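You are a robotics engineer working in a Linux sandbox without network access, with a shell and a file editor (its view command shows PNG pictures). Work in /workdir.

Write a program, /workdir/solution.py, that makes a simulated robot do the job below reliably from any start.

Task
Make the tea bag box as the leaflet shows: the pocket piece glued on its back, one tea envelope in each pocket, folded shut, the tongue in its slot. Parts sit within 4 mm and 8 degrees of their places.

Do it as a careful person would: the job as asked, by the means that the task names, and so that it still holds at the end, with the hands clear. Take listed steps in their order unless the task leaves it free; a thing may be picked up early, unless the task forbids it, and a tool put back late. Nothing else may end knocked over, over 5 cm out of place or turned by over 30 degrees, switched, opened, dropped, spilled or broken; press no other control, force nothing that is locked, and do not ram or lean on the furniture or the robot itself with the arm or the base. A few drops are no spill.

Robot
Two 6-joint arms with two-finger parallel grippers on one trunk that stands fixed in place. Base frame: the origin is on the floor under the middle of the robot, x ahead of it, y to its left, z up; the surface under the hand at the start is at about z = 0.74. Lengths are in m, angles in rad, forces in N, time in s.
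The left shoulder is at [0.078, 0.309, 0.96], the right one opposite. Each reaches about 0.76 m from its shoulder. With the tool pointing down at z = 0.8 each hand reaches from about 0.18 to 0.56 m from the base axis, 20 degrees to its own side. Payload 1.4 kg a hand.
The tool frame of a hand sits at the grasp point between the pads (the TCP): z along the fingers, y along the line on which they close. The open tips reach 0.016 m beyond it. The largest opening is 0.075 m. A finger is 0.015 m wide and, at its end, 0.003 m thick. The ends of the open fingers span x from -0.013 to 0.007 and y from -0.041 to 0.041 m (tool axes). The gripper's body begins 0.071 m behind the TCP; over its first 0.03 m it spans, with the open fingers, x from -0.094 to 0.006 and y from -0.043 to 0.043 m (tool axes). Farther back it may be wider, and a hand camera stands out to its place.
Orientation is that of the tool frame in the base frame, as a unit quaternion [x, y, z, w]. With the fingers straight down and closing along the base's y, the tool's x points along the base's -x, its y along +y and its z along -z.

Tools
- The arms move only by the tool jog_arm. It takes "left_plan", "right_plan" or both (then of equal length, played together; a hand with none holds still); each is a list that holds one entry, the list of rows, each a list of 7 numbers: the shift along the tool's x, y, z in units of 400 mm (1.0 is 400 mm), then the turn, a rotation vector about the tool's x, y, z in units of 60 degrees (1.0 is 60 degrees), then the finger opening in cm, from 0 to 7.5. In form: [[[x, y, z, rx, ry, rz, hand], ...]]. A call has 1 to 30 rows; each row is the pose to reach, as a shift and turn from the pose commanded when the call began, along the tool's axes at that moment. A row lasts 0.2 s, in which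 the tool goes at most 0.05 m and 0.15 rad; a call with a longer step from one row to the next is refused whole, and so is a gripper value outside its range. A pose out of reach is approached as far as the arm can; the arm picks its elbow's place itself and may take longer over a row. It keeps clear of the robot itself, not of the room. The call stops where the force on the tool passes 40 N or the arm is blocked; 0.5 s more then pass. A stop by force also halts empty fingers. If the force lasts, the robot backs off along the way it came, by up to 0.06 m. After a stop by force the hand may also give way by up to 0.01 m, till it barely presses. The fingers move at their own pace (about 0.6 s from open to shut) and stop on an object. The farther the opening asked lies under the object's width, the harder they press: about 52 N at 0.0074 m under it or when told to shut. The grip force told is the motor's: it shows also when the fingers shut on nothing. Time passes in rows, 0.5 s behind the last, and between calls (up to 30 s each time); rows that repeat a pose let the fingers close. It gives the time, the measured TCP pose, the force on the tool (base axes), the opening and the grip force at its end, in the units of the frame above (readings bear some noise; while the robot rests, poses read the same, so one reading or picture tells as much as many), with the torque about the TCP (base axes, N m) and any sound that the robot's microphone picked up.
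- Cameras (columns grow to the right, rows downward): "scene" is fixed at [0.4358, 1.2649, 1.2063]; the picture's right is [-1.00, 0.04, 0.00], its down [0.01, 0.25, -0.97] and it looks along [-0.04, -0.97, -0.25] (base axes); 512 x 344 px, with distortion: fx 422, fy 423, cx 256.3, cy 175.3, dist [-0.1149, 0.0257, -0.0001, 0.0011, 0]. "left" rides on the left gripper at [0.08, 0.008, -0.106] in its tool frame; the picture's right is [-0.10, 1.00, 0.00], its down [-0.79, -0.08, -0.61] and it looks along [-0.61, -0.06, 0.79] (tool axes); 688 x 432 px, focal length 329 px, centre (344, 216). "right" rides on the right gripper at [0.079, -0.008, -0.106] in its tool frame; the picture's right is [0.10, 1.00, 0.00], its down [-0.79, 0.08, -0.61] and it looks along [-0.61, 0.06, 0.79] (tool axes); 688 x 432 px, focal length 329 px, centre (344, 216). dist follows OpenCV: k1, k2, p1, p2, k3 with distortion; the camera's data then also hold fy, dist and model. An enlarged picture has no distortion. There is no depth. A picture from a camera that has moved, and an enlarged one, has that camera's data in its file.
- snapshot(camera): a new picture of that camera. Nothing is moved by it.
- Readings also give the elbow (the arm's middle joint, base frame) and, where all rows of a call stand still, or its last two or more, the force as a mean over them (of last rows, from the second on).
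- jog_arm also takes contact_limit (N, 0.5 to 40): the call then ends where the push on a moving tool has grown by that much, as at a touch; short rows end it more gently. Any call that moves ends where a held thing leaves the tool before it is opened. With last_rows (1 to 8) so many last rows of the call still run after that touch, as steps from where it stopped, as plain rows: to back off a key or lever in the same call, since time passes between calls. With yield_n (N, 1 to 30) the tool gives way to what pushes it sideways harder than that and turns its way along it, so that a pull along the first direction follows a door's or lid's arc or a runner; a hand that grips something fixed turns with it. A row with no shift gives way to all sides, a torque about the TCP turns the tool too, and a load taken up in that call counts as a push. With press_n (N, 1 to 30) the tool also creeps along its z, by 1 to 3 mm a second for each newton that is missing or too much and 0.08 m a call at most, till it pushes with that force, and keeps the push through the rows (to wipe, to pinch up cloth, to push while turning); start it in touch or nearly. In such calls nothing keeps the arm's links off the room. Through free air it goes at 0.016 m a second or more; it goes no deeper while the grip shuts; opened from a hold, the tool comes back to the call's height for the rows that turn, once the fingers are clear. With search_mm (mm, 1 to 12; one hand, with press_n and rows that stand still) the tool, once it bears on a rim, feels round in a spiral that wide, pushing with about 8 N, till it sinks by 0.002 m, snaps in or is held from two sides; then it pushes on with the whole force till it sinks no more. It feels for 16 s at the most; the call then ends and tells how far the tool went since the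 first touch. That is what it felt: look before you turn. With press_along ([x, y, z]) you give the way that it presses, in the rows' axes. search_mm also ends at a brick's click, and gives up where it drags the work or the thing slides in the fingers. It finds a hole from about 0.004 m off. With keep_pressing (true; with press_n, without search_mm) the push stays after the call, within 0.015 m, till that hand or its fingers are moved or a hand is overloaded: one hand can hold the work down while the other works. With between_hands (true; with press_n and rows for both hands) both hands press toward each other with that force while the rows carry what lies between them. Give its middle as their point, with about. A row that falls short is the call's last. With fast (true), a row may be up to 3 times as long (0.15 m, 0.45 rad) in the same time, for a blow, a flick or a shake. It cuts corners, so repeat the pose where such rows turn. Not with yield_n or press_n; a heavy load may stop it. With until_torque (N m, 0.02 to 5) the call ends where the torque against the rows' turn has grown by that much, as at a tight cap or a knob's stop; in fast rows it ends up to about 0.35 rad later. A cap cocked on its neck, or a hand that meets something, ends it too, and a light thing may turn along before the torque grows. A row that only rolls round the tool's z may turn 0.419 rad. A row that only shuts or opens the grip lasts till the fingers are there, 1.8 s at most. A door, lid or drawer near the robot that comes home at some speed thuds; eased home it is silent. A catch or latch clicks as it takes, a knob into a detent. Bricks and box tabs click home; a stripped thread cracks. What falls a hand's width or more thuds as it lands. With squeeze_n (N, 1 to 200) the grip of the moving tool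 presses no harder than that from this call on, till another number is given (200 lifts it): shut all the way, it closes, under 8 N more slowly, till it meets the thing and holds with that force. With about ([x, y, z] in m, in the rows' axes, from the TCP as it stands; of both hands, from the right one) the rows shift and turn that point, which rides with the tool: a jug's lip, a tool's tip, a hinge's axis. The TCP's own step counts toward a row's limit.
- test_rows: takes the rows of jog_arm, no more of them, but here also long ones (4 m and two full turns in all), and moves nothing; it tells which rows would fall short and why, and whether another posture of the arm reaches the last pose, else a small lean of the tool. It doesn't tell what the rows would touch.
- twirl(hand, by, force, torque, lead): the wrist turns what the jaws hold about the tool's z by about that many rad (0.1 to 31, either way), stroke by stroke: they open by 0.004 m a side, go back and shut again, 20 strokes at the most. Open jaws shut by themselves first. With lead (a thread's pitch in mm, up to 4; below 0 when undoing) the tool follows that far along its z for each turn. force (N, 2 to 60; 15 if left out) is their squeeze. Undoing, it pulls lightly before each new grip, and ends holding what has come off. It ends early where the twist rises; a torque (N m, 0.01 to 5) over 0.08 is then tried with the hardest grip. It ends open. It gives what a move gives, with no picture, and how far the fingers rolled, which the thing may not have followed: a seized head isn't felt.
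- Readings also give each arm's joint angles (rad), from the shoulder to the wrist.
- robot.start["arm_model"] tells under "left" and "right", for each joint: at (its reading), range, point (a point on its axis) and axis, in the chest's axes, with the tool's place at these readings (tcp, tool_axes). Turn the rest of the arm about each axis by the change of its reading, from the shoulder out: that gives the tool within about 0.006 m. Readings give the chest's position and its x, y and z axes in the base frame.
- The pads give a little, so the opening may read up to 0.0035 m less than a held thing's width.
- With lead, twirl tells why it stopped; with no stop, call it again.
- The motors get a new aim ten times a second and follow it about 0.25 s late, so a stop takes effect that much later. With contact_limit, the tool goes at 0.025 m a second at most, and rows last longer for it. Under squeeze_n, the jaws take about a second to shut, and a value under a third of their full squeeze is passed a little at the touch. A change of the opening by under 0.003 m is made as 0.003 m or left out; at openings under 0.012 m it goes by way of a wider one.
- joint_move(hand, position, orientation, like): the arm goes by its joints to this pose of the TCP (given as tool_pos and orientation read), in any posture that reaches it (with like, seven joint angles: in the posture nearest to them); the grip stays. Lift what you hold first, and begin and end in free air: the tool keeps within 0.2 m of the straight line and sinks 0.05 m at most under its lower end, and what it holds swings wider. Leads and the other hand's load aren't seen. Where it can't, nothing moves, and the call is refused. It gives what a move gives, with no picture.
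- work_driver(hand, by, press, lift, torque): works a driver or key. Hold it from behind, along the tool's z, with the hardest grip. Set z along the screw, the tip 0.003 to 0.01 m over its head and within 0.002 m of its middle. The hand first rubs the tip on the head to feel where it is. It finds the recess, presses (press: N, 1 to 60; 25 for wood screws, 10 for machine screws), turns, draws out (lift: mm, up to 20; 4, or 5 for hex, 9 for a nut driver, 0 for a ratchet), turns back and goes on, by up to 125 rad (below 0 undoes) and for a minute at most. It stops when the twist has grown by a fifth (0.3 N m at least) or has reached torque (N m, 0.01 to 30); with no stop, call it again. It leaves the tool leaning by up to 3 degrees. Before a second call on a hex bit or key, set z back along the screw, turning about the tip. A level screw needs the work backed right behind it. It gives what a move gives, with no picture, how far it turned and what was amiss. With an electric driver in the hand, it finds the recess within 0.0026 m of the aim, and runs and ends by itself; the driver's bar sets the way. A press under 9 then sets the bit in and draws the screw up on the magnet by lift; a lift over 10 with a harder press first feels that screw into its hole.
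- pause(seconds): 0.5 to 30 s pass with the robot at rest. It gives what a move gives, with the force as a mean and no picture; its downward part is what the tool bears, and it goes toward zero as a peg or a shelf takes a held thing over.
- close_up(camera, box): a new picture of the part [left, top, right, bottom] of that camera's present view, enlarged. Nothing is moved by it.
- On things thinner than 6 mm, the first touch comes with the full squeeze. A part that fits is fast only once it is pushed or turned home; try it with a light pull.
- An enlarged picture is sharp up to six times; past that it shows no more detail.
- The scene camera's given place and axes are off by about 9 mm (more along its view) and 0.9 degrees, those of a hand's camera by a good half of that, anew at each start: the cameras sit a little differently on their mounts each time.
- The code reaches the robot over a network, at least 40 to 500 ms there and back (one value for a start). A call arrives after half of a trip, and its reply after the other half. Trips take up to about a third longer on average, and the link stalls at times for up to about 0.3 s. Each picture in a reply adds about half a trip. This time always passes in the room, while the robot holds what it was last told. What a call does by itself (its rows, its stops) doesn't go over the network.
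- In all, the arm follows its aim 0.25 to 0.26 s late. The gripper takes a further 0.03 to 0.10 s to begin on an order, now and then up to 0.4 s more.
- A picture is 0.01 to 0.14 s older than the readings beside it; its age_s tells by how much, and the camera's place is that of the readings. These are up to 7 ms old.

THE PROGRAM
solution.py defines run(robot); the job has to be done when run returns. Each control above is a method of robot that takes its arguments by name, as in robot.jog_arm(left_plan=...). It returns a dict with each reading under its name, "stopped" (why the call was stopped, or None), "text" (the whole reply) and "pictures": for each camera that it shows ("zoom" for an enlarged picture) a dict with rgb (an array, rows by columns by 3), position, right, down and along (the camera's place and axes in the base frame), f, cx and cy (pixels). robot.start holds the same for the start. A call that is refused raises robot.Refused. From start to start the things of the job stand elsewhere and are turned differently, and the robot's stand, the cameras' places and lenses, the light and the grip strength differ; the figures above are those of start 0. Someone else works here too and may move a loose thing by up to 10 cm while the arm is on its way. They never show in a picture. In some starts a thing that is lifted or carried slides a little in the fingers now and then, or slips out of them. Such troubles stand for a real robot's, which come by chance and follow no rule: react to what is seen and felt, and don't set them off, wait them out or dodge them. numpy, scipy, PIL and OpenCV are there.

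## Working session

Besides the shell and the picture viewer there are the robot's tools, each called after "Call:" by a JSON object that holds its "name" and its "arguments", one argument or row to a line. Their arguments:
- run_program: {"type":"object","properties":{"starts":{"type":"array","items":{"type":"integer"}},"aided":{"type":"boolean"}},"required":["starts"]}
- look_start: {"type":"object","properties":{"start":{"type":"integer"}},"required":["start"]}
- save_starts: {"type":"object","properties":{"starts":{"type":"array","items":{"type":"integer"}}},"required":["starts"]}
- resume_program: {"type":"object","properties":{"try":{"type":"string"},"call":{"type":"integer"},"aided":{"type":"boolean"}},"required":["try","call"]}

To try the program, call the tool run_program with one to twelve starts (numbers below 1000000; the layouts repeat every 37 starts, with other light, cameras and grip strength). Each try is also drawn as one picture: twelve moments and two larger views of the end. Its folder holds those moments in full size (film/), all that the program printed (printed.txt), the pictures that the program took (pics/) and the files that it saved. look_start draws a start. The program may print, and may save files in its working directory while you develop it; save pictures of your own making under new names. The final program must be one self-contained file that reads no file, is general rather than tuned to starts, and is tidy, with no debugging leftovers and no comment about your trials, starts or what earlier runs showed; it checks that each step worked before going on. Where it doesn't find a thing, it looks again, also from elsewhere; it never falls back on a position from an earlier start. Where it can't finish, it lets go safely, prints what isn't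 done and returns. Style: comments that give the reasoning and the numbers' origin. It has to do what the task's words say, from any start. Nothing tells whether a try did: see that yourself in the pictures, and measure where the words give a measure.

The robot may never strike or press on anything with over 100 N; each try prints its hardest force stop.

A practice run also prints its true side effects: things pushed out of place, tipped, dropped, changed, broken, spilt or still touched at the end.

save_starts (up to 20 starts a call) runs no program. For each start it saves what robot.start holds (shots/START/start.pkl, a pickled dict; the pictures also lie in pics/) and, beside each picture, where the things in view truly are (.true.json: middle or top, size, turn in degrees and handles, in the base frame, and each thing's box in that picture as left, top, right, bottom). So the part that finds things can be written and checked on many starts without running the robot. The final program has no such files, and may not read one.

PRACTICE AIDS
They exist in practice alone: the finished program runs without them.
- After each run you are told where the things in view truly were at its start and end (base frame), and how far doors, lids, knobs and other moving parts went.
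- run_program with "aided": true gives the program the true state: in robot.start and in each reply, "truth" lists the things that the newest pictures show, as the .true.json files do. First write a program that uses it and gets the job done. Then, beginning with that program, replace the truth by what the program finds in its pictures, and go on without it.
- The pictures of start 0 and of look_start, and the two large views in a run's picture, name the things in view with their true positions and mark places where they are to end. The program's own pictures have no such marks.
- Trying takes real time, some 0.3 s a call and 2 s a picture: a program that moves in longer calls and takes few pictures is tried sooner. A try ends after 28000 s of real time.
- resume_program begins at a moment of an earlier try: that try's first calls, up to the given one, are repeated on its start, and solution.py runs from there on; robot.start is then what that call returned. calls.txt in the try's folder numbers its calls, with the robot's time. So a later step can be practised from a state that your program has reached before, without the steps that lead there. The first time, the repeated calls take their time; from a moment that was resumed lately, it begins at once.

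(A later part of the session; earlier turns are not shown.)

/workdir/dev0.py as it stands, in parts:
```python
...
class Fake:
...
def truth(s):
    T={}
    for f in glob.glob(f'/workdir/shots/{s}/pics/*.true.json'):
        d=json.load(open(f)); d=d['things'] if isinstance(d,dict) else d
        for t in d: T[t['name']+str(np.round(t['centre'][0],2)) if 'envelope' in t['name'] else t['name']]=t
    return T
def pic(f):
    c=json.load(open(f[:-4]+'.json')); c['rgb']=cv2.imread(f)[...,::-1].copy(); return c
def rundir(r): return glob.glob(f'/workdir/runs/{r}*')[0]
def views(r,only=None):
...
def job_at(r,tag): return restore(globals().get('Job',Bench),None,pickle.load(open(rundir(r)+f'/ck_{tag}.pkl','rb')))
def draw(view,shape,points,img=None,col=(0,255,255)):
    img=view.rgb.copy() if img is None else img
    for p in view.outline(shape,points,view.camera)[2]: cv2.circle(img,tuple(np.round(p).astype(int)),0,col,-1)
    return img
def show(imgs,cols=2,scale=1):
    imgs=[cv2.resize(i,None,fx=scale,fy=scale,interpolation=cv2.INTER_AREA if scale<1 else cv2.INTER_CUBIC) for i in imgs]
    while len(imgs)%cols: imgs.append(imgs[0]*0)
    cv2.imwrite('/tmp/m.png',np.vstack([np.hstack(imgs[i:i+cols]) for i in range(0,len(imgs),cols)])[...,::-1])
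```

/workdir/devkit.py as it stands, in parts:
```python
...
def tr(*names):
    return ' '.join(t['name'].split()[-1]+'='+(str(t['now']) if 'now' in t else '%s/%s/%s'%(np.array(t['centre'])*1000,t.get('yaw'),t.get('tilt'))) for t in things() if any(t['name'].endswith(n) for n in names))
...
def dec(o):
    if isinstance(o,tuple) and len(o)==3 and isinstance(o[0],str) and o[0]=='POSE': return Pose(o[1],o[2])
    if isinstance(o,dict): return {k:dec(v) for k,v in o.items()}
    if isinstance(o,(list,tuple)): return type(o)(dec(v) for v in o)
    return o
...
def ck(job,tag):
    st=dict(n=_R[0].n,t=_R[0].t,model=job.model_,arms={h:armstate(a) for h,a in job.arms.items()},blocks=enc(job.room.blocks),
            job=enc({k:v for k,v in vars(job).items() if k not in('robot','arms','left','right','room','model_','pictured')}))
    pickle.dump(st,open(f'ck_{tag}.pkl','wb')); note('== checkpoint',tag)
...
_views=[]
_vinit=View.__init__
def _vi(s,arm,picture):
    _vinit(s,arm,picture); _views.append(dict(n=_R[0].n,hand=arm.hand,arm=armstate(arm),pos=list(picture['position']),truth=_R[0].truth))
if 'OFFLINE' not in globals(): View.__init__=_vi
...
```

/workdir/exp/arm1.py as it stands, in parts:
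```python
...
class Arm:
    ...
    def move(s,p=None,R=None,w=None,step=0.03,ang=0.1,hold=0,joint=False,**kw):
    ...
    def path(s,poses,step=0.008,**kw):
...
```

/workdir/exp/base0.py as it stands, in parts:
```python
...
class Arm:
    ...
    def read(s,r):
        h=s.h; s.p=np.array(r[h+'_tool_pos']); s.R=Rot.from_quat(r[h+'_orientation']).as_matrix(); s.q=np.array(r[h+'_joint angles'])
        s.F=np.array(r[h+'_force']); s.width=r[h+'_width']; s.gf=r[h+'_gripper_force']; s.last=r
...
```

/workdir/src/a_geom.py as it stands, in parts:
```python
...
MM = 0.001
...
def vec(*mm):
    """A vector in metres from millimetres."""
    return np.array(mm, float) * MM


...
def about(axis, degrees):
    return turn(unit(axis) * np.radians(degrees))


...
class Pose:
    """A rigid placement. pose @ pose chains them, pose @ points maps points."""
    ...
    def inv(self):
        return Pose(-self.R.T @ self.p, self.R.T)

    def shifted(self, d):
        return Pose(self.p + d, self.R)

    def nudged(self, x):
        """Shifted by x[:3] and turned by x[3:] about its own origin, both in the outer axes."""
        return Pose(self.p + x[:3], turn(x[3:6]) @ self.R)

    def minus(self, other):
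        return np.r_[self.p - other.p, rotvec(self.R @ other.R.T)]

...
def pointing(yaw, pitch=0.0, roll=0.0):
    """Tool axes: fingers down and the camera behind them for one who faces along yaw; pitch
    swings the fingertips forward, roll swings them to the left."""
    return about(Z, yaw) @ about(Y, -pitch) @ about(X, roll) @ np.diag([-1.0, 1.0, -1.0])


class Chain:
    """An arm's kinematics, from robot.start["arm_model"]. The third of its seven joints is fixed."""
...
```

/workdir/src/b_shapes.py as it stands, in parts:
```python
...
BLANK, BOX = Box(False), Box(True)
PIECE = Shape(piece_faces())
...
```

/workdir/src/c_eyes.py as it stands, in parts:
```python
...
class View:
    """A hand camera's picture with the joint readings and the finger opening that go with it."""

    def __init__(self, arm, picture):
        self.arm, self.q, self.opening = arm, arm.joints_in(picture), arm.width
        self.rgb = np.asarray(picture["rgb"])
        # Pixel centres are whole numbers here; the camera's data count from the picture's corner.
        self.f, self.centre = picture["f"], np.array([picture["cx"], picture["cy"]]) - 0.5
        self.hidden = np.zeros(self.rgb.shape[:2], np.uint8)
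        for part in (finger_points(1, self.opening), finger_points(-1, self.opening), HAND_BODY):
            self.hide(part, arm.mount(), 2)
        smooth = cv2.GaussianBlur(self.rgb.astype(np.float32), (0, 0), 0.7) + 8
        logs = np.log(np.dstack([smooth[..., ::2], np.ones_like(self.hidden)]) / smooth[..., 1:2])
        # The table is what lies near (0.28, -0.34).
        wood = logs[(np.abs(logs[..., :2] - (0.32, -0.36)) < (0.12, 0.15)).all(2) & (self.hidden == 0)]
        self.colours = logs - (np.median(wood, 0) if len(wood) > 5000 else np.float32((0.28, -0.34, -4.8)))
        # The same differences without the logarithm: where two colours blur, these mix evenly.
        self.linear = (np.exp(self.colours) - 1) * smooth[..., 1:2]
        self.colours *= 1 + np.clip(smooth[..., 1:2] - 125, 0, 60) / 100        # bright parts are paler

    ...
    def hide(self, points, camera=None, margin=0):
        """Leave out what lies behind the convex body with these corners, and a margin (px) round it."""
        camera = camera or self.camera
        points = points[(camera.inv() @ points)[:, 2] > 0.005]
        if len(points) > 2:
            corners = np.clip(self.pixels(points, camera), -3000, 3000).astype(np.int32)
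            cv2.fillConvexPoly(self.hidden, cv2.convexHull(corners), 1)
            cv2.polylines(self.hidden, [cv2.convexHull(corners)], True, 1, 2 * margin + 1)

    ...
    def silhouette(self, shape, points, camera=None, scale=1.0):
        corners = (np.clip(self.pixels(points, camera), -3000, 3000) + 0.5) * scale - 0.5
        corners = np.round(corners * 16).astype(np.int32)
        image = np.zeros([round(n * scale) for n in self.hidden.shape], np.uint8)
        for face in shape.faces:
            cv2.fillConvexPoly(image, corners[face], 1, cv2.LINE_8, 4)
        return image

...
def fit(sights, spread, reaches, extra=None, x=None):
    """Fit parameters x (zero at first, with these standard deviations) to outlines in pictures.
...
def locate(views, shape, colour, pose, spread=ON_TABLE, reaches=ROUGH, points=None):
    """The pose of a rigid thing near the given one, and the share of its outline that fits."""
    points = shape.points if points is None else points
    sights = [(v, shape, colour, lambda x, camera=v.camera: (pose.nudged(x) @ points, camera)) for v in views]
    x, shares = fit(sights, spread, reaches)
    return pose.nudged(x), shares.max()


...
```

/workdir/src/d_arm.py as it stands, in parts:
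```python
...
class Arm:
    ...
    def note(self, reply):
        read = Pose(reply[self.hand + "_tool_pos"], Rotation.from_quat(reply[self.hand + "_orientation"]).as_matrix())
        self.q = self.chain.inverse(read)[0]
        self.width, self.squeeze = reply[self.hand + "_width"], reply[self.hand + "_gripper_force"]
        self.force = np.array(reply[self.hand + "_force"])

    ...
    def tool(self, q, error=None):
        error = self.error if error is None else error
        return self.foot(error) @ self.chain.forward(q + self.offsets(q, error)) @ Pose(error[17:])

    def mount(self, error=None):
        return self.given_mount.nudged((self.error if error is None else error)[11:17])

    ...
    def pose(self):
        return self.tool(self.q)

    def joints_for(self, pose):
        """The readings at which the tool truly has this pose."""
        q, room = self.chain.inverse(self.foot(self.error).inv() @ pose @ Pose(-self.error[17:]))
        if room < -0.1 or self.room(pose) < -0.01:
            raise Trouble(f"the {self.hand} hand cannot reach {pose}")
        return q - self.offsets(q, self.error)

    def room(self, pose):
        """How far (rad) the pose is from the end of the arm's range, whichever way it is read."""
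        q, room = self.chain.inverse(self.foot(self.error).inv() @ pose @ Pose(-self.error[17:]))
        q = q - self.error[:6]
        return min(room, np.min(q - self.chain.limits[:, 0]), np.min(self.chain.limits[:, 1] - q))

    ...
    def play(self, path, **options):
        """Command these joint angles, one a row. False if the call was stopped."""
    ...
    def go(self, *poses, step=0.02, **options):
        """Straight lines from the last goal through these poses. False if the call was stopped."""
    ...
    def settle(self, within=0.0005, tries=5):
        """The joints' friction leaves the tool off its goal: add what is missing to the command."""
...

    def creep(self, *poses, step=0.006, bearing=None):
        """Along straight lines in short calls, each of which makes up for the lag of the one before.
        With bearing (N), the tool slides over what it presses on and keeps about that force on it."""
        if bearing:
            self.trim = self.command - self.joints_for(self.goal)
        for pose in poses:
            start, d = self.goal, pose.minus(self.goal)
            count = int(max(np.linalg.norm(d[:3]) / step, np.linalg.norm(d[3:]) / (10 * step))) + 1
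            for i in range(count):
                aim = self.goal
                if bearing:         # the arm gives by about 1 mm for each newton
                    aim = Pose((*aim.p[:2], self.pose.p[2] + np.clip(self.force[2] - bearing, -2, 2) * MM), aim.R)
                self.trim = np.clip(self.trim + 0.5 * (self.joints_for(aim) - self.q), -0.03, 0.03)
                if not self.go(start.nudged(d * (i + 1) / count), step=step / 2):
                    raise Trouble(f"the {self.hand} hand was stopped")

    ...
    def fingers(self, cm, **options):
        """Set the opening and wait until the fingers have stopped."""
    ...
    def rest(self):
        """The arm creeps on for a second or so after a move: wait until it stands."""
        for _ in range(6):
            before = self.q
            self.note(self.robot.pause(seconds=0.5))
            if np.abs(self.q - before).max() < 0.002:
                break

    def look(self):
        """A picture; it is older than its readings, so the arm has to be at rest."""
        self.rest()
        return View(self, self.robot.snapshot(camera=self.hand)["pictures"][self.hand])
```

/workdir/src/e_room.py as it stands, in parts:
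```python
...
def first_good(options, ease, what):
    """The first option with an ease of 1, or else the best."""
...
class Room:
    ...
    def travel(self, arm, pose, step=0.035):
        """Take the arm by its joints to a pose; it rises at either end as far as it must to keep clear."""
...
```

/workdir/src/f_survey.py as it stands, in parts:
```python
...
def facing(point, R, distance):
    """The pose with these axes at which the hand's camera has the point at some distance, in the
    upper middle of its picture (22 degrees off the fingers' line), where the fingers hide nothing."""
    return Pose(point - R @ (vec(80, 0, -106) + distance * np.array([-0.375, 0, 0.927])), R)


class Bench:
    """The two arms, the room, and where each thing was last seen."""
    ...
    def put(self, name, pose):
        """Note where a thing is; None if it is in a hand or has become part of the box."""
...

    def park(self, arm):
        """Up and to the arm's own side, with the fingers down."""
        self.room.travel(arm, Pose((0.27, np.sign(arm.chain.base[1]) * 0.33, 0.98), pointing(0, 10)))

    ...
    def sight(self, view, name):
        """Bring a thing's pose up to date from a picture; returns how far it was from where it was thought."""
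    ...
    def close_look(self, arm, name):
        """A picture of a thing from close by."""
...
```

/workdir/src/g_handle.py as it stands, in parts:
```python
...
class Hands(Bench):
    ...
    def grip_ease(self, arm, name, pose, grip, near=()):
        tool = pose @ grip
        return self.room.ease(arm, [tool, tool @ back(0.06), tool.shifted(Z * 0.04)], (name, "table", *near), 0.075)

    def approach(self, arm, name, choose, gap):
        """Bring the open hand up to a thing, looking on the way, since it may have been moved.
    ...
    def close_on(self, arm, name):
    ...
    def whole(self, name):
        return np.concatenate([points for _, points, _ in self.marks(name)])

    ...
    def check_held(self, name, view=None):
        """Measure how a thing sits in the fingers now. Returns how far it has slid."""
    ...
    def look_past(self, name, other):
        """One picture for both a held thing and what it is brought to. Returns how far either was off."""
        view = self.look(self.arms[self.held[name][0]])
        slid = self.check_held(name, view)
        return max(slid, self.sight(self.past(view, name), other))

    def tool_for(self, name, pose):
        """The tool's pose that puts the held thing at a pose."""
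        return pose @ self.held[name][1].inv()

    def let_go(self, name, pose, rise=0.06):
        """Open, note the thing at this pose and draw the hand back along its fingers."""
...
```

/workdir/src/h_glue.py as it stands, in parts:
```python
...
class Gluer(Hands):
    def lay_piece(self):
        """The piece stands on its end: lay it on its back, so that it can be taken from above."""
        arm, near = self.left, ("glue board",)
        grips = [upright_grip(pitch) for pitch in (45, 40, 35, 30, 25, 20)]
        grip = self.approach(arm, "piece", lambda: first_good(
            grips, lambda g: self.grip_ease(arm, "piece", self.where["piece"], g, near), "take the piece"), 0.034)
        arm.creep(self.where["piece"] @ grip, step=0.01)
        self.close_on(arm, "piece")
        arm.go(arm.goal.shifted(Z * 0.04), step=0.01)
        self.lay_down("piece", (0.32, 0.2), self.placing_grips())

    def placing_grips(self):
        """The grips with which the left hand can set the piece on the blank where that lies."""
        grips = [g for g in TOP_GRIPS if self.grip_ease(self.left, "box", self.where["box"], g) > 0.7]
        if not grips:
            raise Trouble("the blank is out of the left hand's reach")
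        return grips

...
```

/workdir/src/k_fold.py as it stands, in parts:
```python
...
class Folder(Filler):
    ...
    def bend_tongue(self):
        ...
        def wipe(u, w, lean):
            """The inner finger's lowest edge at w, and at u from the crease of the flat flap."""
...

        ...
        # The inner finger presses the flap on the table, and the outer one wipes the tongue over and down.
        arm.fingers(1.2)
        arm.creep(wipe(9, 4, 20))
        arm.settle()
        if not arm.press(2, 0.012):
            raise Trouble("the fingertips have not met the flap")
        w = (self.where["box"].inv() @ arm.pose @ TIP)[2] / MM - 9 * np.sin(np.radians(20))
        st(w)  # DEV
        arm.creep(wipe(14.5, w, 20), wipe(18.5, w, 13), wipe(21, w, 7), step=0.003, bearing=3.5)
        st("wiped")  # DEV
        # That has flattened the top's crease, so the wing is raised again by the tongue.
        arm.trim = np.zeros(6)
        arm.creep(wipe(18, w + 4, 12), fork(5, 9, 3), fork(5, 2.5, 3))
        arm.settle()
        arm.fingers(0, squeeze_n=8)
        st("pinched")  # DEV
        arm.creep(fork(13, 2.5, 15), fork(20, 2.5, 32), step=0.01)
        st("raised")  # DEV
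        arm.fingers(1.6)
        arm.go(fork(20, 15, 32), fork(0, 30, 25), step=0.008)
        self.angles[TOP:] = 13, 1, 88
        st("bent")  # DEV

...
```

```bash
cd /workdir && cat m1.py; echo ------; cat m2.py; echo -----; cat m3.py; echo ----; cat o; cat dev0.py; ls runs | tail -8
```

```text
def main(job):
    job.survey(); note(tr('box','piece','glue','envelope')); ck(job,'cal')
    job.park(job.right)
    job.lay_piece(); note(tr('piece')); ck(job,'laid')
    job.take_bottle(); note(tr('glue')); job.glue(); job.return_bottle(); note(tr('glue')); ck(job,'glue')
    job.place_piece(); note(tr('piece','box')); ck(job,'piece')
------
def main(job):
    self=job; box=self.where['box']; holder,arm=self.folding_hands(box)
    arm.go(leaning(box, vec(-140, 0, 40), -45), step=0.015)
    self.measure_creases(self.look(arm), 2)
    box, (top, flap) = self.where["box"], self.angles[TOP:TONGUE]
    start = pushing(box, self.angles, FLAP, 21.5, -45)
    start = start.shifted(Z * max(0, TABLE + 0.003 - (start @ TIP)[2]))
    arm.creep(start.shifted(box.R @ vec(-15, 0, 0)), step=0.012)
    arm.settle()
    arm.creep(start)
    self.sweep(arm, FLAP, (top + 5, flap + 1, 21.5, -45), (30, 5, 21.5, -45), (55, 5, 21.5, -45), (55, 5, -8, -45))
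    ck(job,'t55')
    for a in range(58,101,3):
        ang=self.angles.copy(); ang[TOP:TONGUE]=a,5
        arm.creep(pushing(box,ang,FLAP,-8,-45)); self.robot.snapshot(camera=arm.hand); note(a,tr(*HING,'piece'),arm.force@box.R)
        if np.linalg.norm(arm.force)>14: break
    self.robot.pause(seconds=3)
    for a in (85,75,65,55):
        ang[TOP]=a
        arm.creep(pushing(box,ang,FLAP,-8,-45)); self.robot.snapshot(camera=arm.hand); note(a,tr(*HING,'piece'),arm.force@box.R)
-----
def main(job):
    self=job; arm=job.left
    arm.go(arm.goal.shifted(Z*.02)); arm.rest(); arm.trim=np.zeros(6); arm.go(arm.goal); arm.rest()
    P0=arm.goal; R=self.where['box'].R
    def s(): return '%5.2f %5.2f %5.2f'%tuple((arm.pose.p-P0.p)@R/MM)
    def move(d,rows=1,still=0):
        q=arm.joints_for(P0.shifted(R@vec(*d))); c=arm.command
        arm.play([c+(q-c)*(i+1)/rows for i in range(rows)]+[q]*still); a=s(); arm.note(self.robot.pause(seconds=.5)); b=s(); arm.note(self.robot.pause(seconds=1.5)); note(d,rows,still,'|',a,'|',b,'|',s())
    for i in range(3): move((0,0,0))
    for u in (.5,1,1.5,2,2.5,3,2.5,2,1.5,1,.5,0,-.5,-1): move((u,0,0))
    for u in (0,1,2,3,2,1,0): move((u,0,0),5)
    for u in (6,0,-6,0,6,.5,6,1): move((u,0,0),4,2)
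    for w in (1,2,3,2,1,0): move((0,0,w))
----
#!/bin/bash
# print the log of the newest (or the named) run
d=$(ls -d /workdir/runs/${1}* | tail -1); echo $d; grep -v ' spot \| view \|   left \|   right \|^    \| sight \| unmoved \|  ease ' $d/out.txt | cut -c1-${2:-200}
# offline helpers
import pickle,json,glob,sys,os
OFFLINE=1
for f in sorted(glob.glob('/workdir/src/[a-y]_*.py')): exec(compile(open(f).read(),f,'exec'),globals())
_cwd=os.getcwd(); os.chdir('/tmp'); exec(open('/workdir/devkit.py').read()); os.chdir(_cwd)
def note(*a): print(*[(' '.join(str(x).split()) if isinstance(x,np.ndarray) else round(float(x),4) if isinstance(x,(float,np.floating)) else x) for x in a])
class Fake:
    def __init__(s,st): s.start=st
def truth(s):
    T={}
    for f in glob.glob(f'/workdir/shots/{s}/pics/*.true.json'):
        d=json.load(open(f)); d=d['things'] if isinstance(d,dict) else d
        for t in d: T[t['name']+str(np.round(t['centre'][0],2)) if 'envelope' in t['name'] else t['name']]=t
    return T
def pic(f):
    c=json.load(open(f[:-4]+'.json')); c['rgb']=cv2.imread(f)[...,::-1].copy(); return c
def rundir(r): return glob.glob(f'/workdir/runs/{r}*')[0]
def views(r,only=None):
    "call number -> View, with the arm as it was then"
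    d=rundir(r); lg=pickle.load(open(d+'/log.pkl','rb')); out={}
    files=sorted((f for f in glob.glob(d+'/pics/*.png') if f.endswith(('left.png','right.png')) and '/000_' not in f),key=lambda f:int(os.path.basename(f).split('_')[0]))
    poss=np.array([json.load(open(f[:-4]+'.json'))['position'] for f in files]); k=0
    for v in lg['views']:
        if only and v['n'] not in only: continue
        d=np.linalg.norm(poss-v['pos'],axis=1); d[:k]+=1e-6; k=int(np.argmin(d)); f=files[k]; k+=1
        a=Arm.__new__(Arm); a.chain=Chain(lg['model'],v['hand']); vars(a).update(dec(v["arm"])); a.error=np.r_[a.error,np.zeros(20-len(a.error))]; w=out[v['n']]=View(a,pic(f)); w.truth=v['truth']; w.file=f
    return out
def job_at(r,tag): return restore(globals().get('Job',Bench),None,pickle.load(open(rundir(r)+f'/ck_{tag}.pkl','rb')))
def draw(view,shape,points,img=None,col=(0,255,255)):
    img=view.rgb.copy() if img is None else img
    for p in view.outline(shape,points,view.camera)[2]: cv2.circle(img,tuple(np.round(p).astype(int)),0,col,-1)
    return img
def show(imgs,cols=2,scale=1):
    imgs=[cv2.resize(i,None,fx=scale,fy=scale,interpolation=cv2.INTER_AREA if scale<1 else cv2.INTER_CUBIC) for i in imgs]
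    while len(imgs)%cols: imgs.append(imgs[0]*0)
    cv2.imwrite('/tmp/m.png',np.vstack([np.hstack(imgs[i:i+cols]) for i in range(0,len(imgs),cols)])[...,::-1])
046_start0
047_start0
048_start0
049_start0
050_start0
051_start0
052_start0
053_start0
```

```bash
cd /workdir && f=$(ls runs/05[23]*/pics/*zoom*.json | head -2); for x in $f; do echo $x; cat $x | tr -d ' \n' | cut -c1-600; echo; done; g=$(ls runs/052*/pics/*left.json | tail -1); cat $g | tr -d ' \n' | cut -c1-500; echo; grep -h "close_up" runs/052*/calls.txt | head -3; python3 - <<'E'
import pickle
lg=pickle.load(open('/workdir/runs/052_start0/log.pkl','rb'))
T=lg['views'][-1]['truth']; T=T['things'] if isinstance(T,dict) else T
for t in T:
    if 'piece' in t['name'] or t['name'].endswith('box'): print(t)
E
./o 045 160 | tail -12
```

```text
runs/052_start0/pics/438_zoom.json
{"position":[0.3765,0.0622,0.8777],"right":[0.4969,0.8677,-0.0092],"down":[0.6962,-0.3924,0.6011],"along":[0.518,-0.3051,-0.7991],"f":1976.3,"cx":842.0,"cy":1116.0,"age_s":0.121}

runs/052_start0/pics/439_zoom.json
{"position":[0.3765,0.0622,0.8777],"right":[0.4969,0.8677,-0.0092],"down":[0.6962,-0.3924,0.6011],"along":[0.518,-0.3051,-0.7991],"f":1976.3,"cx":-82.0,"cy":1212.0,"age_s":0.109}

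{"position":[0.3763,0.0629,0.8844],"right":[0.4957,0.8685,-0.0088],"down":[0.6988,-0.3929,0.5978],"along":[0.5157,-0.3025,-0.8017],"f":329.4,"cx":344.0,"cy":216.0,"age_s":0.129}

393 494.6 s close_up
394 494.9 s close_up
403 501.1 s close_up
{'name': 'tea bag box', 'centre': [0.436, 0.03, 0.741], 'size': [0.08, 0.092, 0.002], 'yaw': 63.0, 'tilt': 0, 'foot_top_z': [0.74, 0.741]}
{'name': 'pleated pocket piece', 'centre': [0.435, 0.031, 0.761], 'size': [0.078, 0.089, 0.036], 'yaw': 63.0, 'tilt': 1, 'foot_top_z': [0.742, 0.779]}
#329 t435 4 [([0.435, 0.03, 0.741], 63.0, 0, [0.74, 0.741]), ([0.434, 0.03, 0.76], 63.0, 1, [0.742, 0.779])] [ 2.5 -2.8 4.3]
#331 t437 open [([0.435, 0.03, 0.741], 63.0, 0, [0.74, 0.741]), ([0.435, 0.03, 0.76], 63.0, 1, [0.742, 0.779])] [ 0.6 -0.6 0.7]
#334 t439 off [([0.435, 0.03, 0.741], 63.0, 0, [0.74, 0.741]), ([0.435, 0.03, 0.76], 63.0, 1, [0.742, 0.779])] [-1.1 0.8 -2.1]
#337 t444 CRASH Traceback (most recent call last):
  File "solution.py", line 1841, in run
  File "solution.py", line 1873, in main
  File "solution.py", line 691, in creep
  File "solution.py", line 666, in go
  File "solution.py", line 608, in joints_for
<run_path>.Trouble: the left hand cannot reach ([450.6  25.8 789.2] mm, [ -41.2 -173.9   -0.4] deg)

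#337 t444 end cpu 1.6375
```

```bash
cd /workdir && cat t22.py | cut -c1-220; echo ----; cat t23.py | cut -c1-220; cat t20.py
```

```text
import re,sys,numpy as np
exec(''.join(open(f'src/{f}.py').read() for f in ('a_geom','b_shapes')))
np.set_printoptions(precision=2,suppress=True)
import glob
for r in sys.argv[1:]:
  for l in open(glob.glob(f'runs/{r}*/out.txt')[0]):
    d=dict(re.findall(r'(bottom|front|top|flap|tongue)=([\d.]+)',l))
    if len(d)<5: continue
    a=[float(d[k]) for k in('bottom','front','top','flap','tongue')]
    F=panel_frames(a); fr=F[2]; to=F[5]
    S=lambda p:((fr.inv()@p)-vec(SLOT,0,-1.5))[[0,2]]*-1/MM
    near=to.inv()@(fr@vec(SLOT+2,0,-1.5))/MM; far=to.inv()@(fr@vec(SLOT-2,0,0))/MM
    print(l[:6],a,'crease',S(to@vec(-116,0,-.75)),'tip',S(to@vec(-124,0,-.75)),'near gap %.2f far gap %.2f'%(near[2],-1.5-far[2]))
----
exec(open('dev0.py').read())
V=views('045')
v=V[298]
import pickle
st=pickle.load(open('runs/045_start0/ck_hover.pkl','rb'))
held=Pose(*st['job']['held']['piece'][1][1:])
before=held.nudged(-np.r_[vec(-2.75,-.24,1.49),np.radians([.06,-1.31,-.03])])
for H in (36,35.5,35):
  for du in (0,-.5,.5):
    F=[np.array(f,float) for f in piece_faces()]
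    for f in F[8:]: 
        f[:,2]*=H/36; f[f[:,0]<-29,0]+=du
    S=Shape(F)
    h,s=locate_held(v,[(S,S.points,'card')],before)
    print(H,du,s,h.minus(before)[:3]/MM,np.degrees(h.minus(before)[3:]))
im=v.rgb.copy()
e,sh,px,n=v.outline(PIECE,before@PIECE.points,v.arm.mount())
im=cv2.resize(im,None,fx=2,fy=2,interpolation=cv2.INTER_CUBIC)
for p in px: cv2.circle(im,tuple(np.round(p*2+.5).astype(int)),1,(0,255,0),-1)
cv2.imwrite('/tmp/m.png',im[100:800,200:1200,::-1])
exec(open('dev0.py').read())
V=views(sys.argv[1]); ks=[int(k) for k in sys.argv[3:]]; x0,y0,w,h=eval(sys.argv[2])
show([cv2.putText(V[k].rgb[y0:y0+h,x0:x0+w].copy(),str(k),(2,12),0,.4,(255,255,0)) for k in ks],3,510/w)
```

```bash
cd /workdir && python3 - <<'E'
import re
def sub(f,a,b,n=1):
    s=open(f).read(); assert s.count(a)>=1,(f,a); open(f,'w').write(s.replace(a,b,n))
f='src/c_eyes.py'
sub(f,'''    """A hand camera's picture with the joint readings and the finger opening that go with it."""

    def __init__(self, arm, picture):''','''    """A hand camera's picture with the joint readings and the finger opening that go with it. An enlarged
    picture takes the table's colour from the whole one."""

    def __init__(self, arm, picture, whole=None):''')
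sub(f,'''        self.hidden = np.zeros(self.rgb.shape[:2], np.uint8)
        for part''','''        self.hidden, self.zoom = np.zeros(self.rgb.shape[:2], np.uint8), self.f / whole.f if whole else 1
        for part''')
sub(f,'''        self.colours = logs - (np.median(wood, 0) if len(wood) > 5000 else np.float32((0.28, -0.34, -4.8)))
''','''        self.wood = whole.wood if whole else np.median(wood, 0) if len(wood) > 5000 else np.float32((0.28, -0.34, -4.8))
        self.colours = logs - self.wood
''')
sub(f,"camera), -3000, 3000).astype(np.int32)","camera), -20000, 20000).astype(np.int32)")
sub(f,"True, 1, 2 * margin + 1)","True, 1, round(2 * margin * self.zoom) + 1)")
sub(f,"camera), -3000, 3000) + 0.5)","camera), -20000, 20000) + 0.5)")
f='src/f_survey.py'
sub(f,'''    def park(self, arm):''','''    def enlarge(self, view, points, camera=None):
        """A close-up of some points of a view, at most six times enlarged."""
        size, pixels = np.array(view.hidden.shape[::-1]), view.pixels(points, camera)
        half = size / 2 * np.clip(np.max((np.ptp(pixels, axis=0) + 16) / size), 1 / 6, 1)
        middle = np.clip((pixels.min(0) + pixels.max(0)) / 2, half, size - half)
        reply = self.robot.close_up(camera=view.arm.hand, box=[int(n) for n in np.r_[middle - half, middle + half]])
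        return View(view.arm, reply["pictures"]["zoom"], view)

    def park(self, arm):''')
f='src/d_arm.py'
sub(f,'''    def creep(self, *poses, step=0.006, bearing=None):
        """Along straight lines in short calls, each of which makes up for the lag of the one before.
        With bearing (N), the tool slides over what it presses on and keeps about that force on it."""
        if bearing:
            self.trim = self.command - self.joints_for(self.goal)
''','''    def alight(self, pose):
        """Come down to a pose from 10 mm above it, with every joint on the move. The friction then leaves the
        tool off by much the same each time, so that a few repeats bring it to within some tenths of a mm."""
        q = self.joints_for(pose)
        above = self.joints_for(pose.shifted(Z * 0.01)) - q
        above = np.where(above > -0.003, np.maximum(above, 0.015), np.minimum(above, -0.015))
        self.play([q + self.trim + above * s for s in (0.5, 1, 1, 0.75, 0.5, 0.25, 0, 0)])
        self.rest()
        self.goal, self.trim = pose, np.clip(self.trim + 0.6 * (q - self.q), -0.025, 0.025)

    def creep(self, *poses, step=0.006):
        """Along straight lines in short calls, each of which makes up for the lag of the one before."""
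''')
sub(f,'''                aim = self.goal
                if bearing:         # the arm gives by about 1 mm for each newton
                    aim = Pose((*aim.p[:2], self.pose.p[2] + np.clip(self.force[2] - bearing, -2, 2) * MM), aim.R)
                self.trim = np.clip(self.trim + 0.5 * (self.joints_for(aim) - self.q), -0.03, 0.03)
''','''                self.trim = np.clip(self.trim + 0.5 * (self.joints_for(self.goal) - self.q), -0.03, 0.03)
''')
f='src/k_fold.py'
sub(f,'''        arm.creep(wipe(14.5, w, 20), wipe(18.5, w, 13), wipe(21, w, 7), step=0.003, bearing=3.5)
''','''        arm.trim = np.zeros(6)
        arm.creep(wipe(14.5, w + 0.2, 20), step=0.003)
        arm.settle()
        arm.creep(wipe(18.5, w + 0.2, 13), wipe(21, w + 0.2, 7), step=0.003)
        arm.settle()
''')
f='devkit.py'
sub(f,'''def _vi(s,arm,picture):
    _vinit(s,arm,picture); _views.append(dict(n=_R[0].n,hand=arm.hand,''','''def _vi(s,arm,picture,whole=None):
    _vinit(s,arm,picture,whole); _views.append(dict(n=_R[0].n,zoom=whole is not None,hand=arm.hand,''')
f='dev0.py'
s=open(f).read()
i=s.index('def views'); j=s.index('def job_at')
s=s[:i]+'''def views(r,only=None):
    "call number -> View, with the arm as it was then"
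    d=rundir(r); lg=pickle.load(open(d+'/log.pkl','rb')); out={}
    files=sorted((f for f in glob.glob(d+'/pics/*.png') if f.endswith(('left.png','right.png','zoom.png')) and '/000_' not in f),key=lambda f:int(os.path.basename(f).split('_')[0]))
    poss=np.array([json.load(open(f[:-4]+'.json'))['position'] for f in files]); k=0; last=None
    for v in lg['views']:
        d=np.linalg.norm(poss-v['pos'],axis=1); d[:k]+=1e-6; k=int(np.argmin(d)); f=files[k]; k+=1
        def make(v=v,f=f,whole=None):
            a=Arm.__new__(Arm); a.chain=Chain(lg['model'],v['hand']); vars(a).update(dec(v["arm"])); w=View(a,pic(f),whole); w.truth=v['truth']; w.file=f; return w
        if not v.get('zoom'): last=make
        if only and v['n'] not in only: continue
        out[v['n']]=make(whole=last() if v.get('zoom') else None)
    return out
'''+s[j:]
open(f,'w').write(s)
E
cat > m3.py <<'E'
def main(job):
    self=job; arm=job.left
    view = self.close_look(arm, "box"); self.sight(view, "box")
    usable = self.placing_grips()
    grip = self.approach(arm, "piece", lambda: first_good(usable, lambda g: self.grip_ease(arm, "piece", self.where["piece"], g), "take the piece"), 0.04)
    arm.creep(self.where["piece"] @ grip, step=0.01)
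    self.close_on(arm, "piece")
    arm.go(arm.goal.shifted(Z * 0.012), step=0.01)
    view=self.look(arm); self.check_held("piece",view)
    held=self.held["piece"][1]; end=-44.5 if (held.inv()@arm.mount().p)[0]<0 else 44.5
    def near(view): return [self.enlarge(view, held@(np.array([(end,v,0),(end,v*.6,0),(end*.6,v,0)])*MM), arm.mount()) for v in(-39,39)]
    near(view); self.enlarge(view, held@(np.array([(end,-39,0),(end,39,0),(end*.3,0,0)])*MM), arm.mount())
    self.room.travel(arm, self.tool_for("piece", self.where["box"].shifted(Z*.025)))
    self.look_past("piece","box")
    arm.creep(self.tool_for("piece", self.where["box"].shifted(Z*.012)))
    goal=self.tool_for("piece", self.where["box"].shifted(Z*.006))
    for k in range(14):
        arm.alight(goal); m=goal.minus(arm.pose); R=self.where['box'].R
        note(k,m[:3]@R/MM,np.degrees(m[3:]@R))
        if k>=10 or k==2:
            view=self.look(arm); box=self.where['box']
            self.enlarge(view, box@(np.array([(u,v,0) for u in(140,173) for v in(-40,40)])*MM))
            self.enlarge(view, held@(np.array([(end,-39,0),(end,39,0),(end*.3,0,0)])*MM), arm.mount())
            near(view)
    ck(job,'hover')
    arm.fingers(7.5); view=self.look(arm); near(view); self.enlarge(view, box@(np.array([(u,v,0) for u in(140,173) for v in(-40,40)])*MM))
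    self.let_go("piece",None,.04); self.glued=True; self.put("box",self.where["box"]); note(tr('piece','box'))
    self.room.travel(arm,facing(box@vec(20,0,0),pointing(box.yaw+70,-5),.25)); view=self.look(arm)
    for u in (-110,-44,44,165): self.enlarge(view, box@(np.array([(u+d,v,0) for d in(-12,12) for v in(-40,40)])*MM))
    ck(job,'piece')
E
python3 build.py m3.py 027_start0 glue
```

```text
resume 027_start0 call 272
```

Call:
{"name": "resume_program", "arguments": {
  "try": "027_start0",
  "call": 272,
  "aided": true
}}

```text
start 0: the program ran to its end; ended at 495 s after 111 calls; force stops 0; side effects: none; picture: runs/054_start0/film.png
truly, at the start (base frame, m): tea bag box middle [0.435, 0.03, 0.741], turned 63.0 degrees; pleated pocket piece middle [0.379, 0.334, 0.792], turned -93.0 degrees; tea envelope middle [0.486, -0.25, 0.782], turned -110.0 degrees; tea envelope middle [0.318, -0.187, 0.782], turned -110.0 degrees; tea envelope middle [0.402, -0.218, 0.782], turned -110.0 degrees; sachet board middle [0.402, -0.218, 0.753], turned -110.0 degrees; tea bag box bottom middle [0.493, 0.001, 0.741], turned to 0.0 degrees (shut 90.0, open 0.0); tea bag box top middle [0.376, 0.06, 0.741], turned to 0.0 degrees (shut 90.0, open 0.0); craft glue middle [0.521, 0.326, 0.814], turned -93.0 degrees; glue board middle [0.436, 0.331, 0.765], turned -93.0 degrees; tea bag box front middle [0.549, -0.028, 0.741], turned to 0.0 degrees (shut 90.0, open 0.0); tea bag box flap middle [0.345, 0.075, 0.741], turned to 0.0 degrees (shut 90.0, open 0.0); tea bag box tongue middle [0.327, 0.084, 0.741], turned to 0.0 degrees (shut 90.0, open 0.0); tea towel middle [0.576, 0.567, 0.761], its own corners [[0.457, 0.638, 0.747], [0.457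, 0.482, 0.759], [0.693, 0.496, 0.747], [0.693, 0.637, 0.747]], 32% lying open; linen tray middle [0.575, 0.565, 0.76], turned -90.0 degrees; leaflet middle [0.764, -0.067, 0.873], turned -110.0 degrees
truly, at the end (base frame, m): tea bag box middle [0.435, 0.03, 0.741], turned 63.0 degrees; pleated pocket piece middle [0.434, 0.029, 0.759], turned 63.0 degrees; tea envelope middle [0.486, -0.25, 0.782], turned -110.0 degrees; tea envelope middle [0.318, -0.187, 0.782], turned -110.0 degrees; tea envelope middle [0.402, -0.218, 0.782], turned -110.0 degrees; tea bag box bottom middle [0.493, 0.001, 0.741], turned to 0.1 degrees (shut 90.0, open 0.0); tea bag box top middle [0.376, 0.06, 0.741], turned to 0.1 degrees (shut 90.0, open 0.0); tea bag box front middle [0.55, -0.027, 0.741], turned to -0.0 degrees (shut 90.0, open 0.0); tea bag box flap middle [0.345, 0.075, 0.741], turned to -0.0 degrees (shut 90.0, open 0.0); tea bag box tongue middle [0.327, 0.084, 0.741], turned to -0.0 degrees (shut 90.0, open 0.0); sachet board middle [0.402, -0.218, 0.753], turned -110.0 degrees; craft glue middle [0.496, 0.323, 0.814], turned -89.0 degrees; leaflet middle [0.764, -0.067, 0.873], turned -110.0 degrees; glue board middle [0.412, 0.328, 0.765], turned -94.0 degrees
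truly, parts that move: tea bag box bottom turns from 90 (shut) to 0 (open) degrees: 0 at the start, 0 to 0.1 on the way, 0.1 at the end; tea bag box top turns from 90 (shut) to 0 (open) degrees: 0 at the start, 0 to 0.1 on the way, 0.1 at the end; tea bag box front turns from 90 (shut) to 0 (open) degrees: 0 at the start, 0 to 0 on the way, -0 at the end; tea bag box flap turns from 90 (shut) to 0 (open) degrees: 0 at the start, 0 to 0 on the way, -0 at the end; tea bag box tongue turns from 90 (shut) to 0 (open) degrees: 0 at the start, 0 to 0 on the way, -0 at the end
```

```bash
cd /workdir && ./o | tail -30; python3 -c "
import pickle;print([(v['n'],int(v['zoom'])) for v in pickle.load(open('runs/054_start0/log.pkl','rb'))['views']])"
```

```text
/workdir/runs/054_start0
#293 t403   shut on piece 0.0677 7.8 [0.4 0.9 0.7]
#296 t405   held piece 1.0 ([ 9.  -0.2 23.2] mm, [  0.  178.4   0.1] deg) [-3.33 -0.24 1.71] [ 0. -1.59 0.15]
#308 t420 0 [-0.21 0.79 -0.71] [ 0.09 -0.22 -0.76]
#310 t424 1 [0.74 0.74 0.97] [-0.1 0.08 -0.17]
#312 t427 2 [-0.49 0.21 -1.02] [-0.15 -0.17 0.08]
#321 t434 3 [0.13 0.65 0.37] [-0.13 0.19 0.08]
#323 t438 4 [-0.14 -0.05 -0.63] [-0.12 -0.28 0.08]
#325 t441 5 [1.12 0.17 1.16] [0.12 0.14 0.05]
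#327 t445 6 [ 0.2 -0.32 -0.23] [ 0.21 -0.19 -0.18]
#329 t448 7 [ 1.18 -0.15 1.96] [ 0.04 0. -0.06]
#332 t453 8 [ 0.17 0.35 -0.63] [-0.1 0.08 0.19]
#334 t456 9 [-0.41 0.04 -0.92] [ 0.04 0. -0.06]
#336 t460 10 [-0.97 0.09 -2.01] [ 0.04 -0. -0.06]
#345 t467 11 [ 1.32 -0.42 2.85] [-0.12 -0.28 0.19]
#353 t474 12 [0.7 0.61 0.87] [0.04 0. 0.07]
#361 t480 13 [-1.27 -0.41 -1.52] [-0.21 0.05 -0.06]
#367 t481 == checkpoint hover
#375 t489 box=[435.  30. 741.]/63.0/0 piece=[434.  29. 759.]/63.0/0
#383 t494 == checkpoint piece
#383 t494 end cpu 2.6689
[(276, 0), (279, 0), (287, 0), (296, 0), (297, 1), (298, 1), (299, 1), (303, 0), (314, 0), (315, 1), (316, 1), (317, 1), (318, 1), (339, 0), (340, 1), (341, 1), (342, 1), (343, 1), (347, 0), (348, 1), (349, 1), (350, 1), (351, 1), (355, 0), (356, 1), (357, 1), (358, 1), (359, 1), (363, 0), (364, 1), (365, 1), (366, 1), (367, 1), (370, 0), (371, 1), (372, 1), (373, 1), (379, 0), (380, 1), (381, 1), (382, 1), (383, 1)]
```

```bash
cd /workdir
cat > t24.py <<'E'
exec(open('dev0.py').read())
V=views('054'); job=job_at('054','hover'); held=job.held['piece'][1]; box=job.where['box']; arm=V[296].arm; cam=arm.mount()
def inhand(ns):
    sights=[(V[n],PIECE,'card',lambda x:(held.nudged(x)@PIECE.points,cam)) for n in ns]
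    x,sh=fit(sights,(.002,.002,.002,.02,.02,.02),(12,8,5,3,2)); print(ns,sh,x[:3]/MM,np.degrees(x[3:])); return held.nudged(x)
for ns in ([296],[299],[297,298],[296,297,298]): H=inhand(ns)
H=inhand([296,299])
def past(v):
    v=copy.copy(v); v.hidden=v.hidden.copy(); v.hide(H@PIECE.points,cam,3); return v
for n in (314,339,347,355,363):
  for ns in ([n],[n,n+1],[n,n+1,n+2],[n,n+1,n+3,n+4]):
    b,s=locate([past(V[k]) for k in ns],BLANK,'card',box,(.003,.003,.003,.02,.02,.02),(18,12,8,5,3,2))
    rel=b.inv()@V[n].arm.tool(V[n].q)@H; print(ns,round(s,2),b.minus(box)[:3]@box.R/MM,rel)
show([draw(V[n],PIECE,V[n].arm.tool(V[n].q)@H@PIECE.points) for n in (296,297,299)]+[draw(past(V[n]),BLANK,b@BLANK.points) for n in (363,364,365,366)]+[V[370].rgb,V[379].rgb],3,.75)
E
python3 t24.py
```

```text
[296] [1.] [-0.   -0.01  0.  ] [ 0.01 -0.    0.01]
[299] [0.9] [-0.17 -0.01  0.47] [0.35 0.08 0.1 ]
[297, 298] [0.75 0.76] [-0.16 -0.01  1.36] [0.13 1.39 0.04]
[296, 297, 298] [0.99 0.75 0.74] [-0.18 -0.01  0.47] [ 0.11 -0.03  0.03]
[296, 299] [0.99 0.91] [-0.14 -0.02  0.27] [ 0.26 -0.04  0.07]
[314] 0.94 [-0.01  2.38 -0.09] ([-0.  -1.9  7. ] mm, [-0.2  0.1 -0.3] deg)
[314, 315] 1.0 [-0.01  2.35 -0.14] ([-0.1 -1.8  7. ] mm, [-0.2  0.1 -0.3] deg)
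[314, 315, 316] 1.0 [-0.01  2.31 -0.19] ([-0.  -1.8  7.1] mm, [-0.2  0.1 -0.3] deg)
[314, 315, 317, 318] 1.0 [-0.01  2.3  -0.27] ([-0.  -1.8  7.2] mm, [-0.2  0.2 -0.3] deg)
[339] 0.96 [-0.01  2.43 -0.22] ([ 0.2 -1.8  7.5] mm, [-0.3  0.1 -0.2] deg)
[339, 340] 0.99 [-0.01  2.42 -0.27] ([ 0.2 -1.8  7.5] mm, [-0.3  0.1 -0.2] deg)
[339, 340, 341] 1.0 [-0.01  2.41 -0.29] ([ 0.2 -1.8  7.5] mm, [-0.3  0.1 -0.2] deg)
[339, 340, 342, 343] 1.0 [-0.01  2.41 -0.35] ([ 0.2 -1.8  7.6] mm, [-0.3  0.1 -0.2] deg)
[347] 0.92 [-0.01  2.29  0.34] ([-1.7 -1.2  2.5] mm, [-0.2  0.4 -0.5] deg)
[347, 348] 1.0 [-0.01  2.28  0.32] ([-1.7 -1.2  2.5] mm, [-0.2  0.4 -0.5] deg)
[347, 348, 349] 1.0 [-0.01  2.28  0.31] ([-1.7 -1.2  2.5] mm, [-0.2  0.4 -0.5] deg)
[347, 348, 350, 351] 1.0 [-0.01  2.3   0.33] ([-1.7 -1.2  2.5] mm, [-0.2  0.4 -0.5] deg)
[355] 0.89 [-0.01  2.46  0.03] ([-0.9 -2.5  4.7] mm, [-0.3  0.1 -0.4] deg)
[355, 356] 0.99 [-0.01  2.46 -0.02] ([-0.9 -2.5  4.7] mm, [-0.3  0.1 -0.4] deg)
[355, 356, 357] 0.99 [-0.01  2.43 -0.1 ] ([-0.9 -2.5  4.8] mm, [-0.3  0.1 -0.4] deg)
[355, 356, 358, 359] 1.0 [-0.01  2.43 -0.18] ([-0.9 -2.5  4.9] mm, [-0.3  0.2 -0.4] deg)
[363] 0.93 [-0.01  2.24 -0.29] ([ 1.2 -1.5  7.5] mm, [-0.1 -0.  -0.3] deg)
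[363, 364] 0.99 [-0.01  2.23 -0.33] ([ 1.2 -1.5  7.6] mm, [-0.1 -0.  -0.3] deg)
[363, 364, 365] 0.99 [-0.01  2.27 -0.34] ([ 1.2 -1.5  7.6] mm, [-0.1 -0.  -0.3] deg)
[363, 364, 366, 367] 0.98 [-0.01  2.28 -0.46] ([ 1.2 -1.5  7.7] mm, [-0.1  0.  -0.3] deg)
```

View /tmp/m.png

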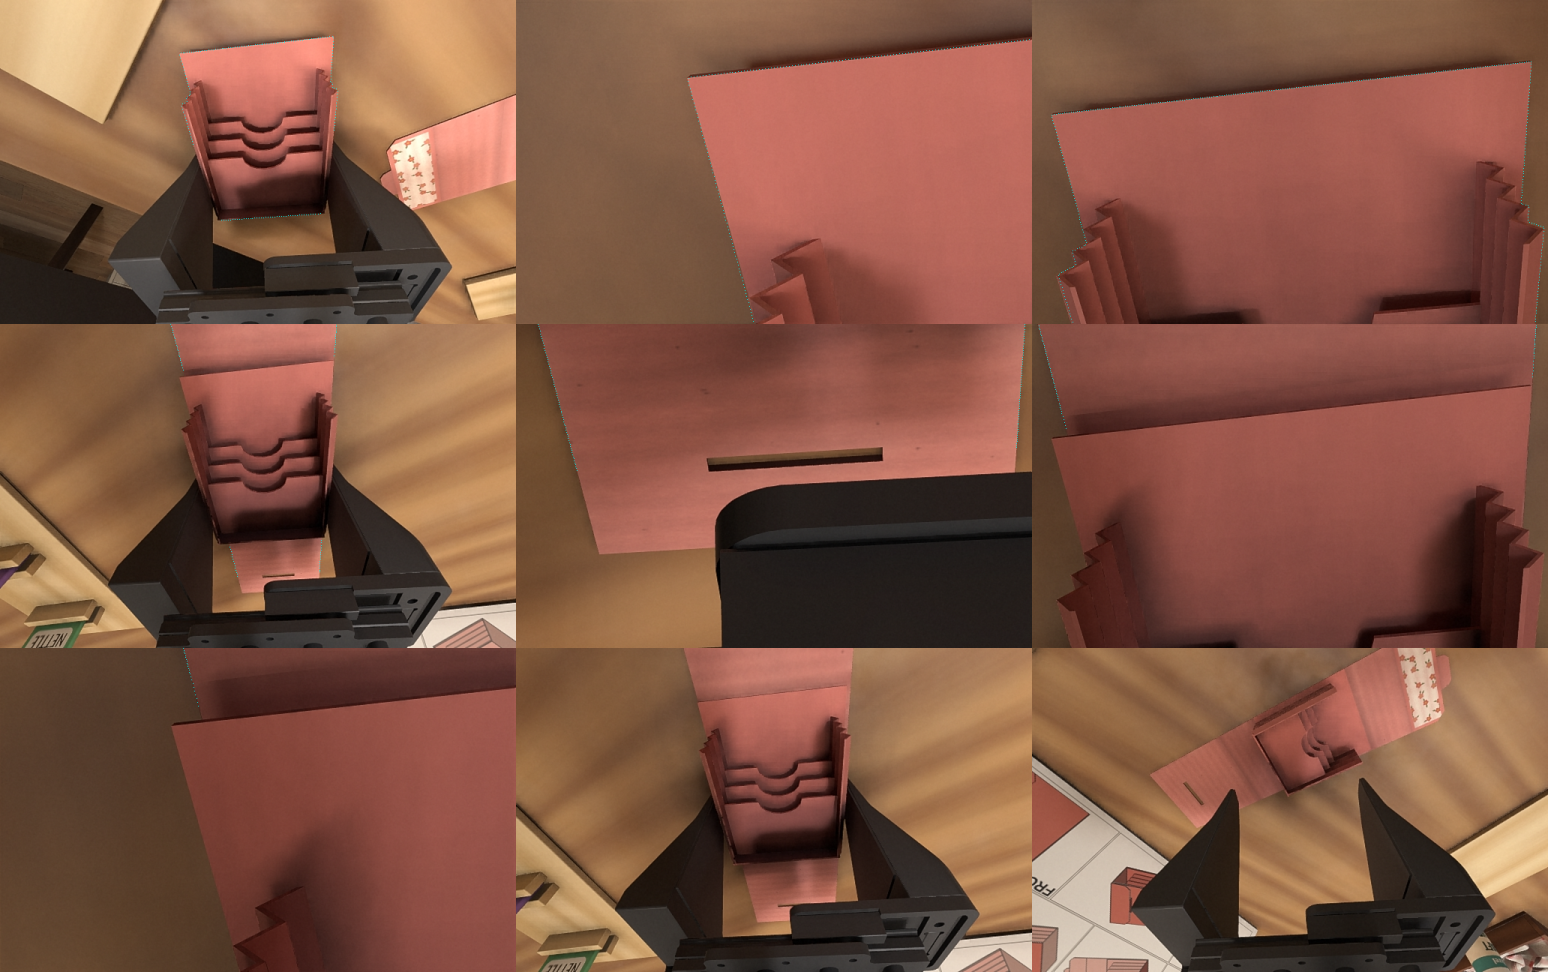

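```bash
cd /workdir && cat > t25.py <<'E'
exec(open('dev0.py').read())
for s in range(20):
    st=pickle.load(open(f'shots/{s}/start.pkl','rb')); T=truth(s)
    if 'tea bag box' not in T: print(s,'?'); continue
    b=T['tea bag box']; box=Pose((*b['centre'][:2],.7415),about(Z,b['yaw']-90)); o=''
    for h in('left','right'):
        a=Arm(Fake(st),h); o+=' | '
        for yaw in(0,180):
            o+=' '.join('%3.0f'%(10*np.clip(min(a.room(box@Pose(vec(12,0,22+d),pointing(yaw,p))) for d in(0,40))/.1,-1,3)) for p in(0,10,20,30))+'  '
    print('%2d'%s,box.p[:2],'%4.0f'%box.yaw,o)
E
python3 t25.py
```

```text
 0 [0.43 0.03]  -27  |  18  30  30  30  -10 -10 -10 -10   |   6  30  30  30   17  11   4 -10  
 1 [0.42 0.05]  140  | -10 -10 -10 -10   30  30  30  30   |  30  30  30  23   30  30  30  30  
 2 [0.35 0.01] -136  |  30  30  30  30   30  30  30  30   | -10 -10 -10 -10   30  30  30  30  
 3 [0.5  0.05]  106  | -10 -10 -10 -10  -10  30  30  30   | -10 -10 -10 -10  -10 -10 -10 -10  
 4 [0.43 0.13]   35  |  30  30  30  30    4  -3 -10 -10   | -10 -10 -10  30  -10 -10 -10 -10  
 5 [0.42 0.02] -154  |  14   7  -1 -10   30  30  30  30   | -10 -10 -10 -10   17  30  30  30  
 6 [0.51 0.04] -137  |  30  14 -10 -10  -10  13  30  30   | -10 -10 -10 -10  -10 -10  30  30  
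 7 [ 0.36 -0.05]  160  | -10 -10 -10 -10   30  30  30  30   |   9   1  -8 -10   30  30  30  30  
 8 [ 0.35 -0.01]  -48  |  30  30  30  30  -10 -10 -10 -10   |  30  30  30  30   30  30  30  30  
 9 [ 0.39 -0.11] -158  |  30  13 -10 -10  -10  12  30  30   | -10 -10 -10 -10   30  30  30  30  
10 [0.52 0.1 ]   -7  | -10  20  30  30  -10 -10 -10 -10   | -10 -10 -10 -10  -10 -10 -10 -10  
11 [ 0.37 -0.03]   85  | -10 -10 -10 -10   30  30  30  30   |  30  30  30  30  -10 -10 -10 -10  
12 [0.36 0.09]   85  |  11   3  -7 -10   30  30  30  30   | -10  30  30  30  -10 -10 -10 -10  
13 [0.5  0.07]   44  |  14  30  30  30   24  17  10 -10   | -10 -10 -10  30  -10 -10 -10 -10  
14 [0.47 0.04]  132  | -10 -10 -10 -10   19  30  30  30   | -10 -10 -10 -10  -10 -10 -10 -10  
15 [0.49 0.07]  158  | -10 -10 -10 -10    4  30  30  30   | -10 -10 -10 -10  -10 -10 -10 -10  
16 [ 0.47 -0.08]  -37  | -10 -10 -10  30  -10 -10 -10 -10   |  30  30  30  30   11   5  -3 -10  
17 [0.41 0.02]  -87  |  30  30  30  30  -10 -10 -10 -10   | -10 -10 -10 -10   30  30  30  30  
18 [0.36 0.06]   17  |  30  30  30  30   -3 -10 -10 -10   |  22  30  30  30  -10 -10 -10 -10  
19 [0.32 0.14]   28  |  30  30  30  30    6  -3 -10 -10   | -10  11  30  30  -10 -10 -10 -10  
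```

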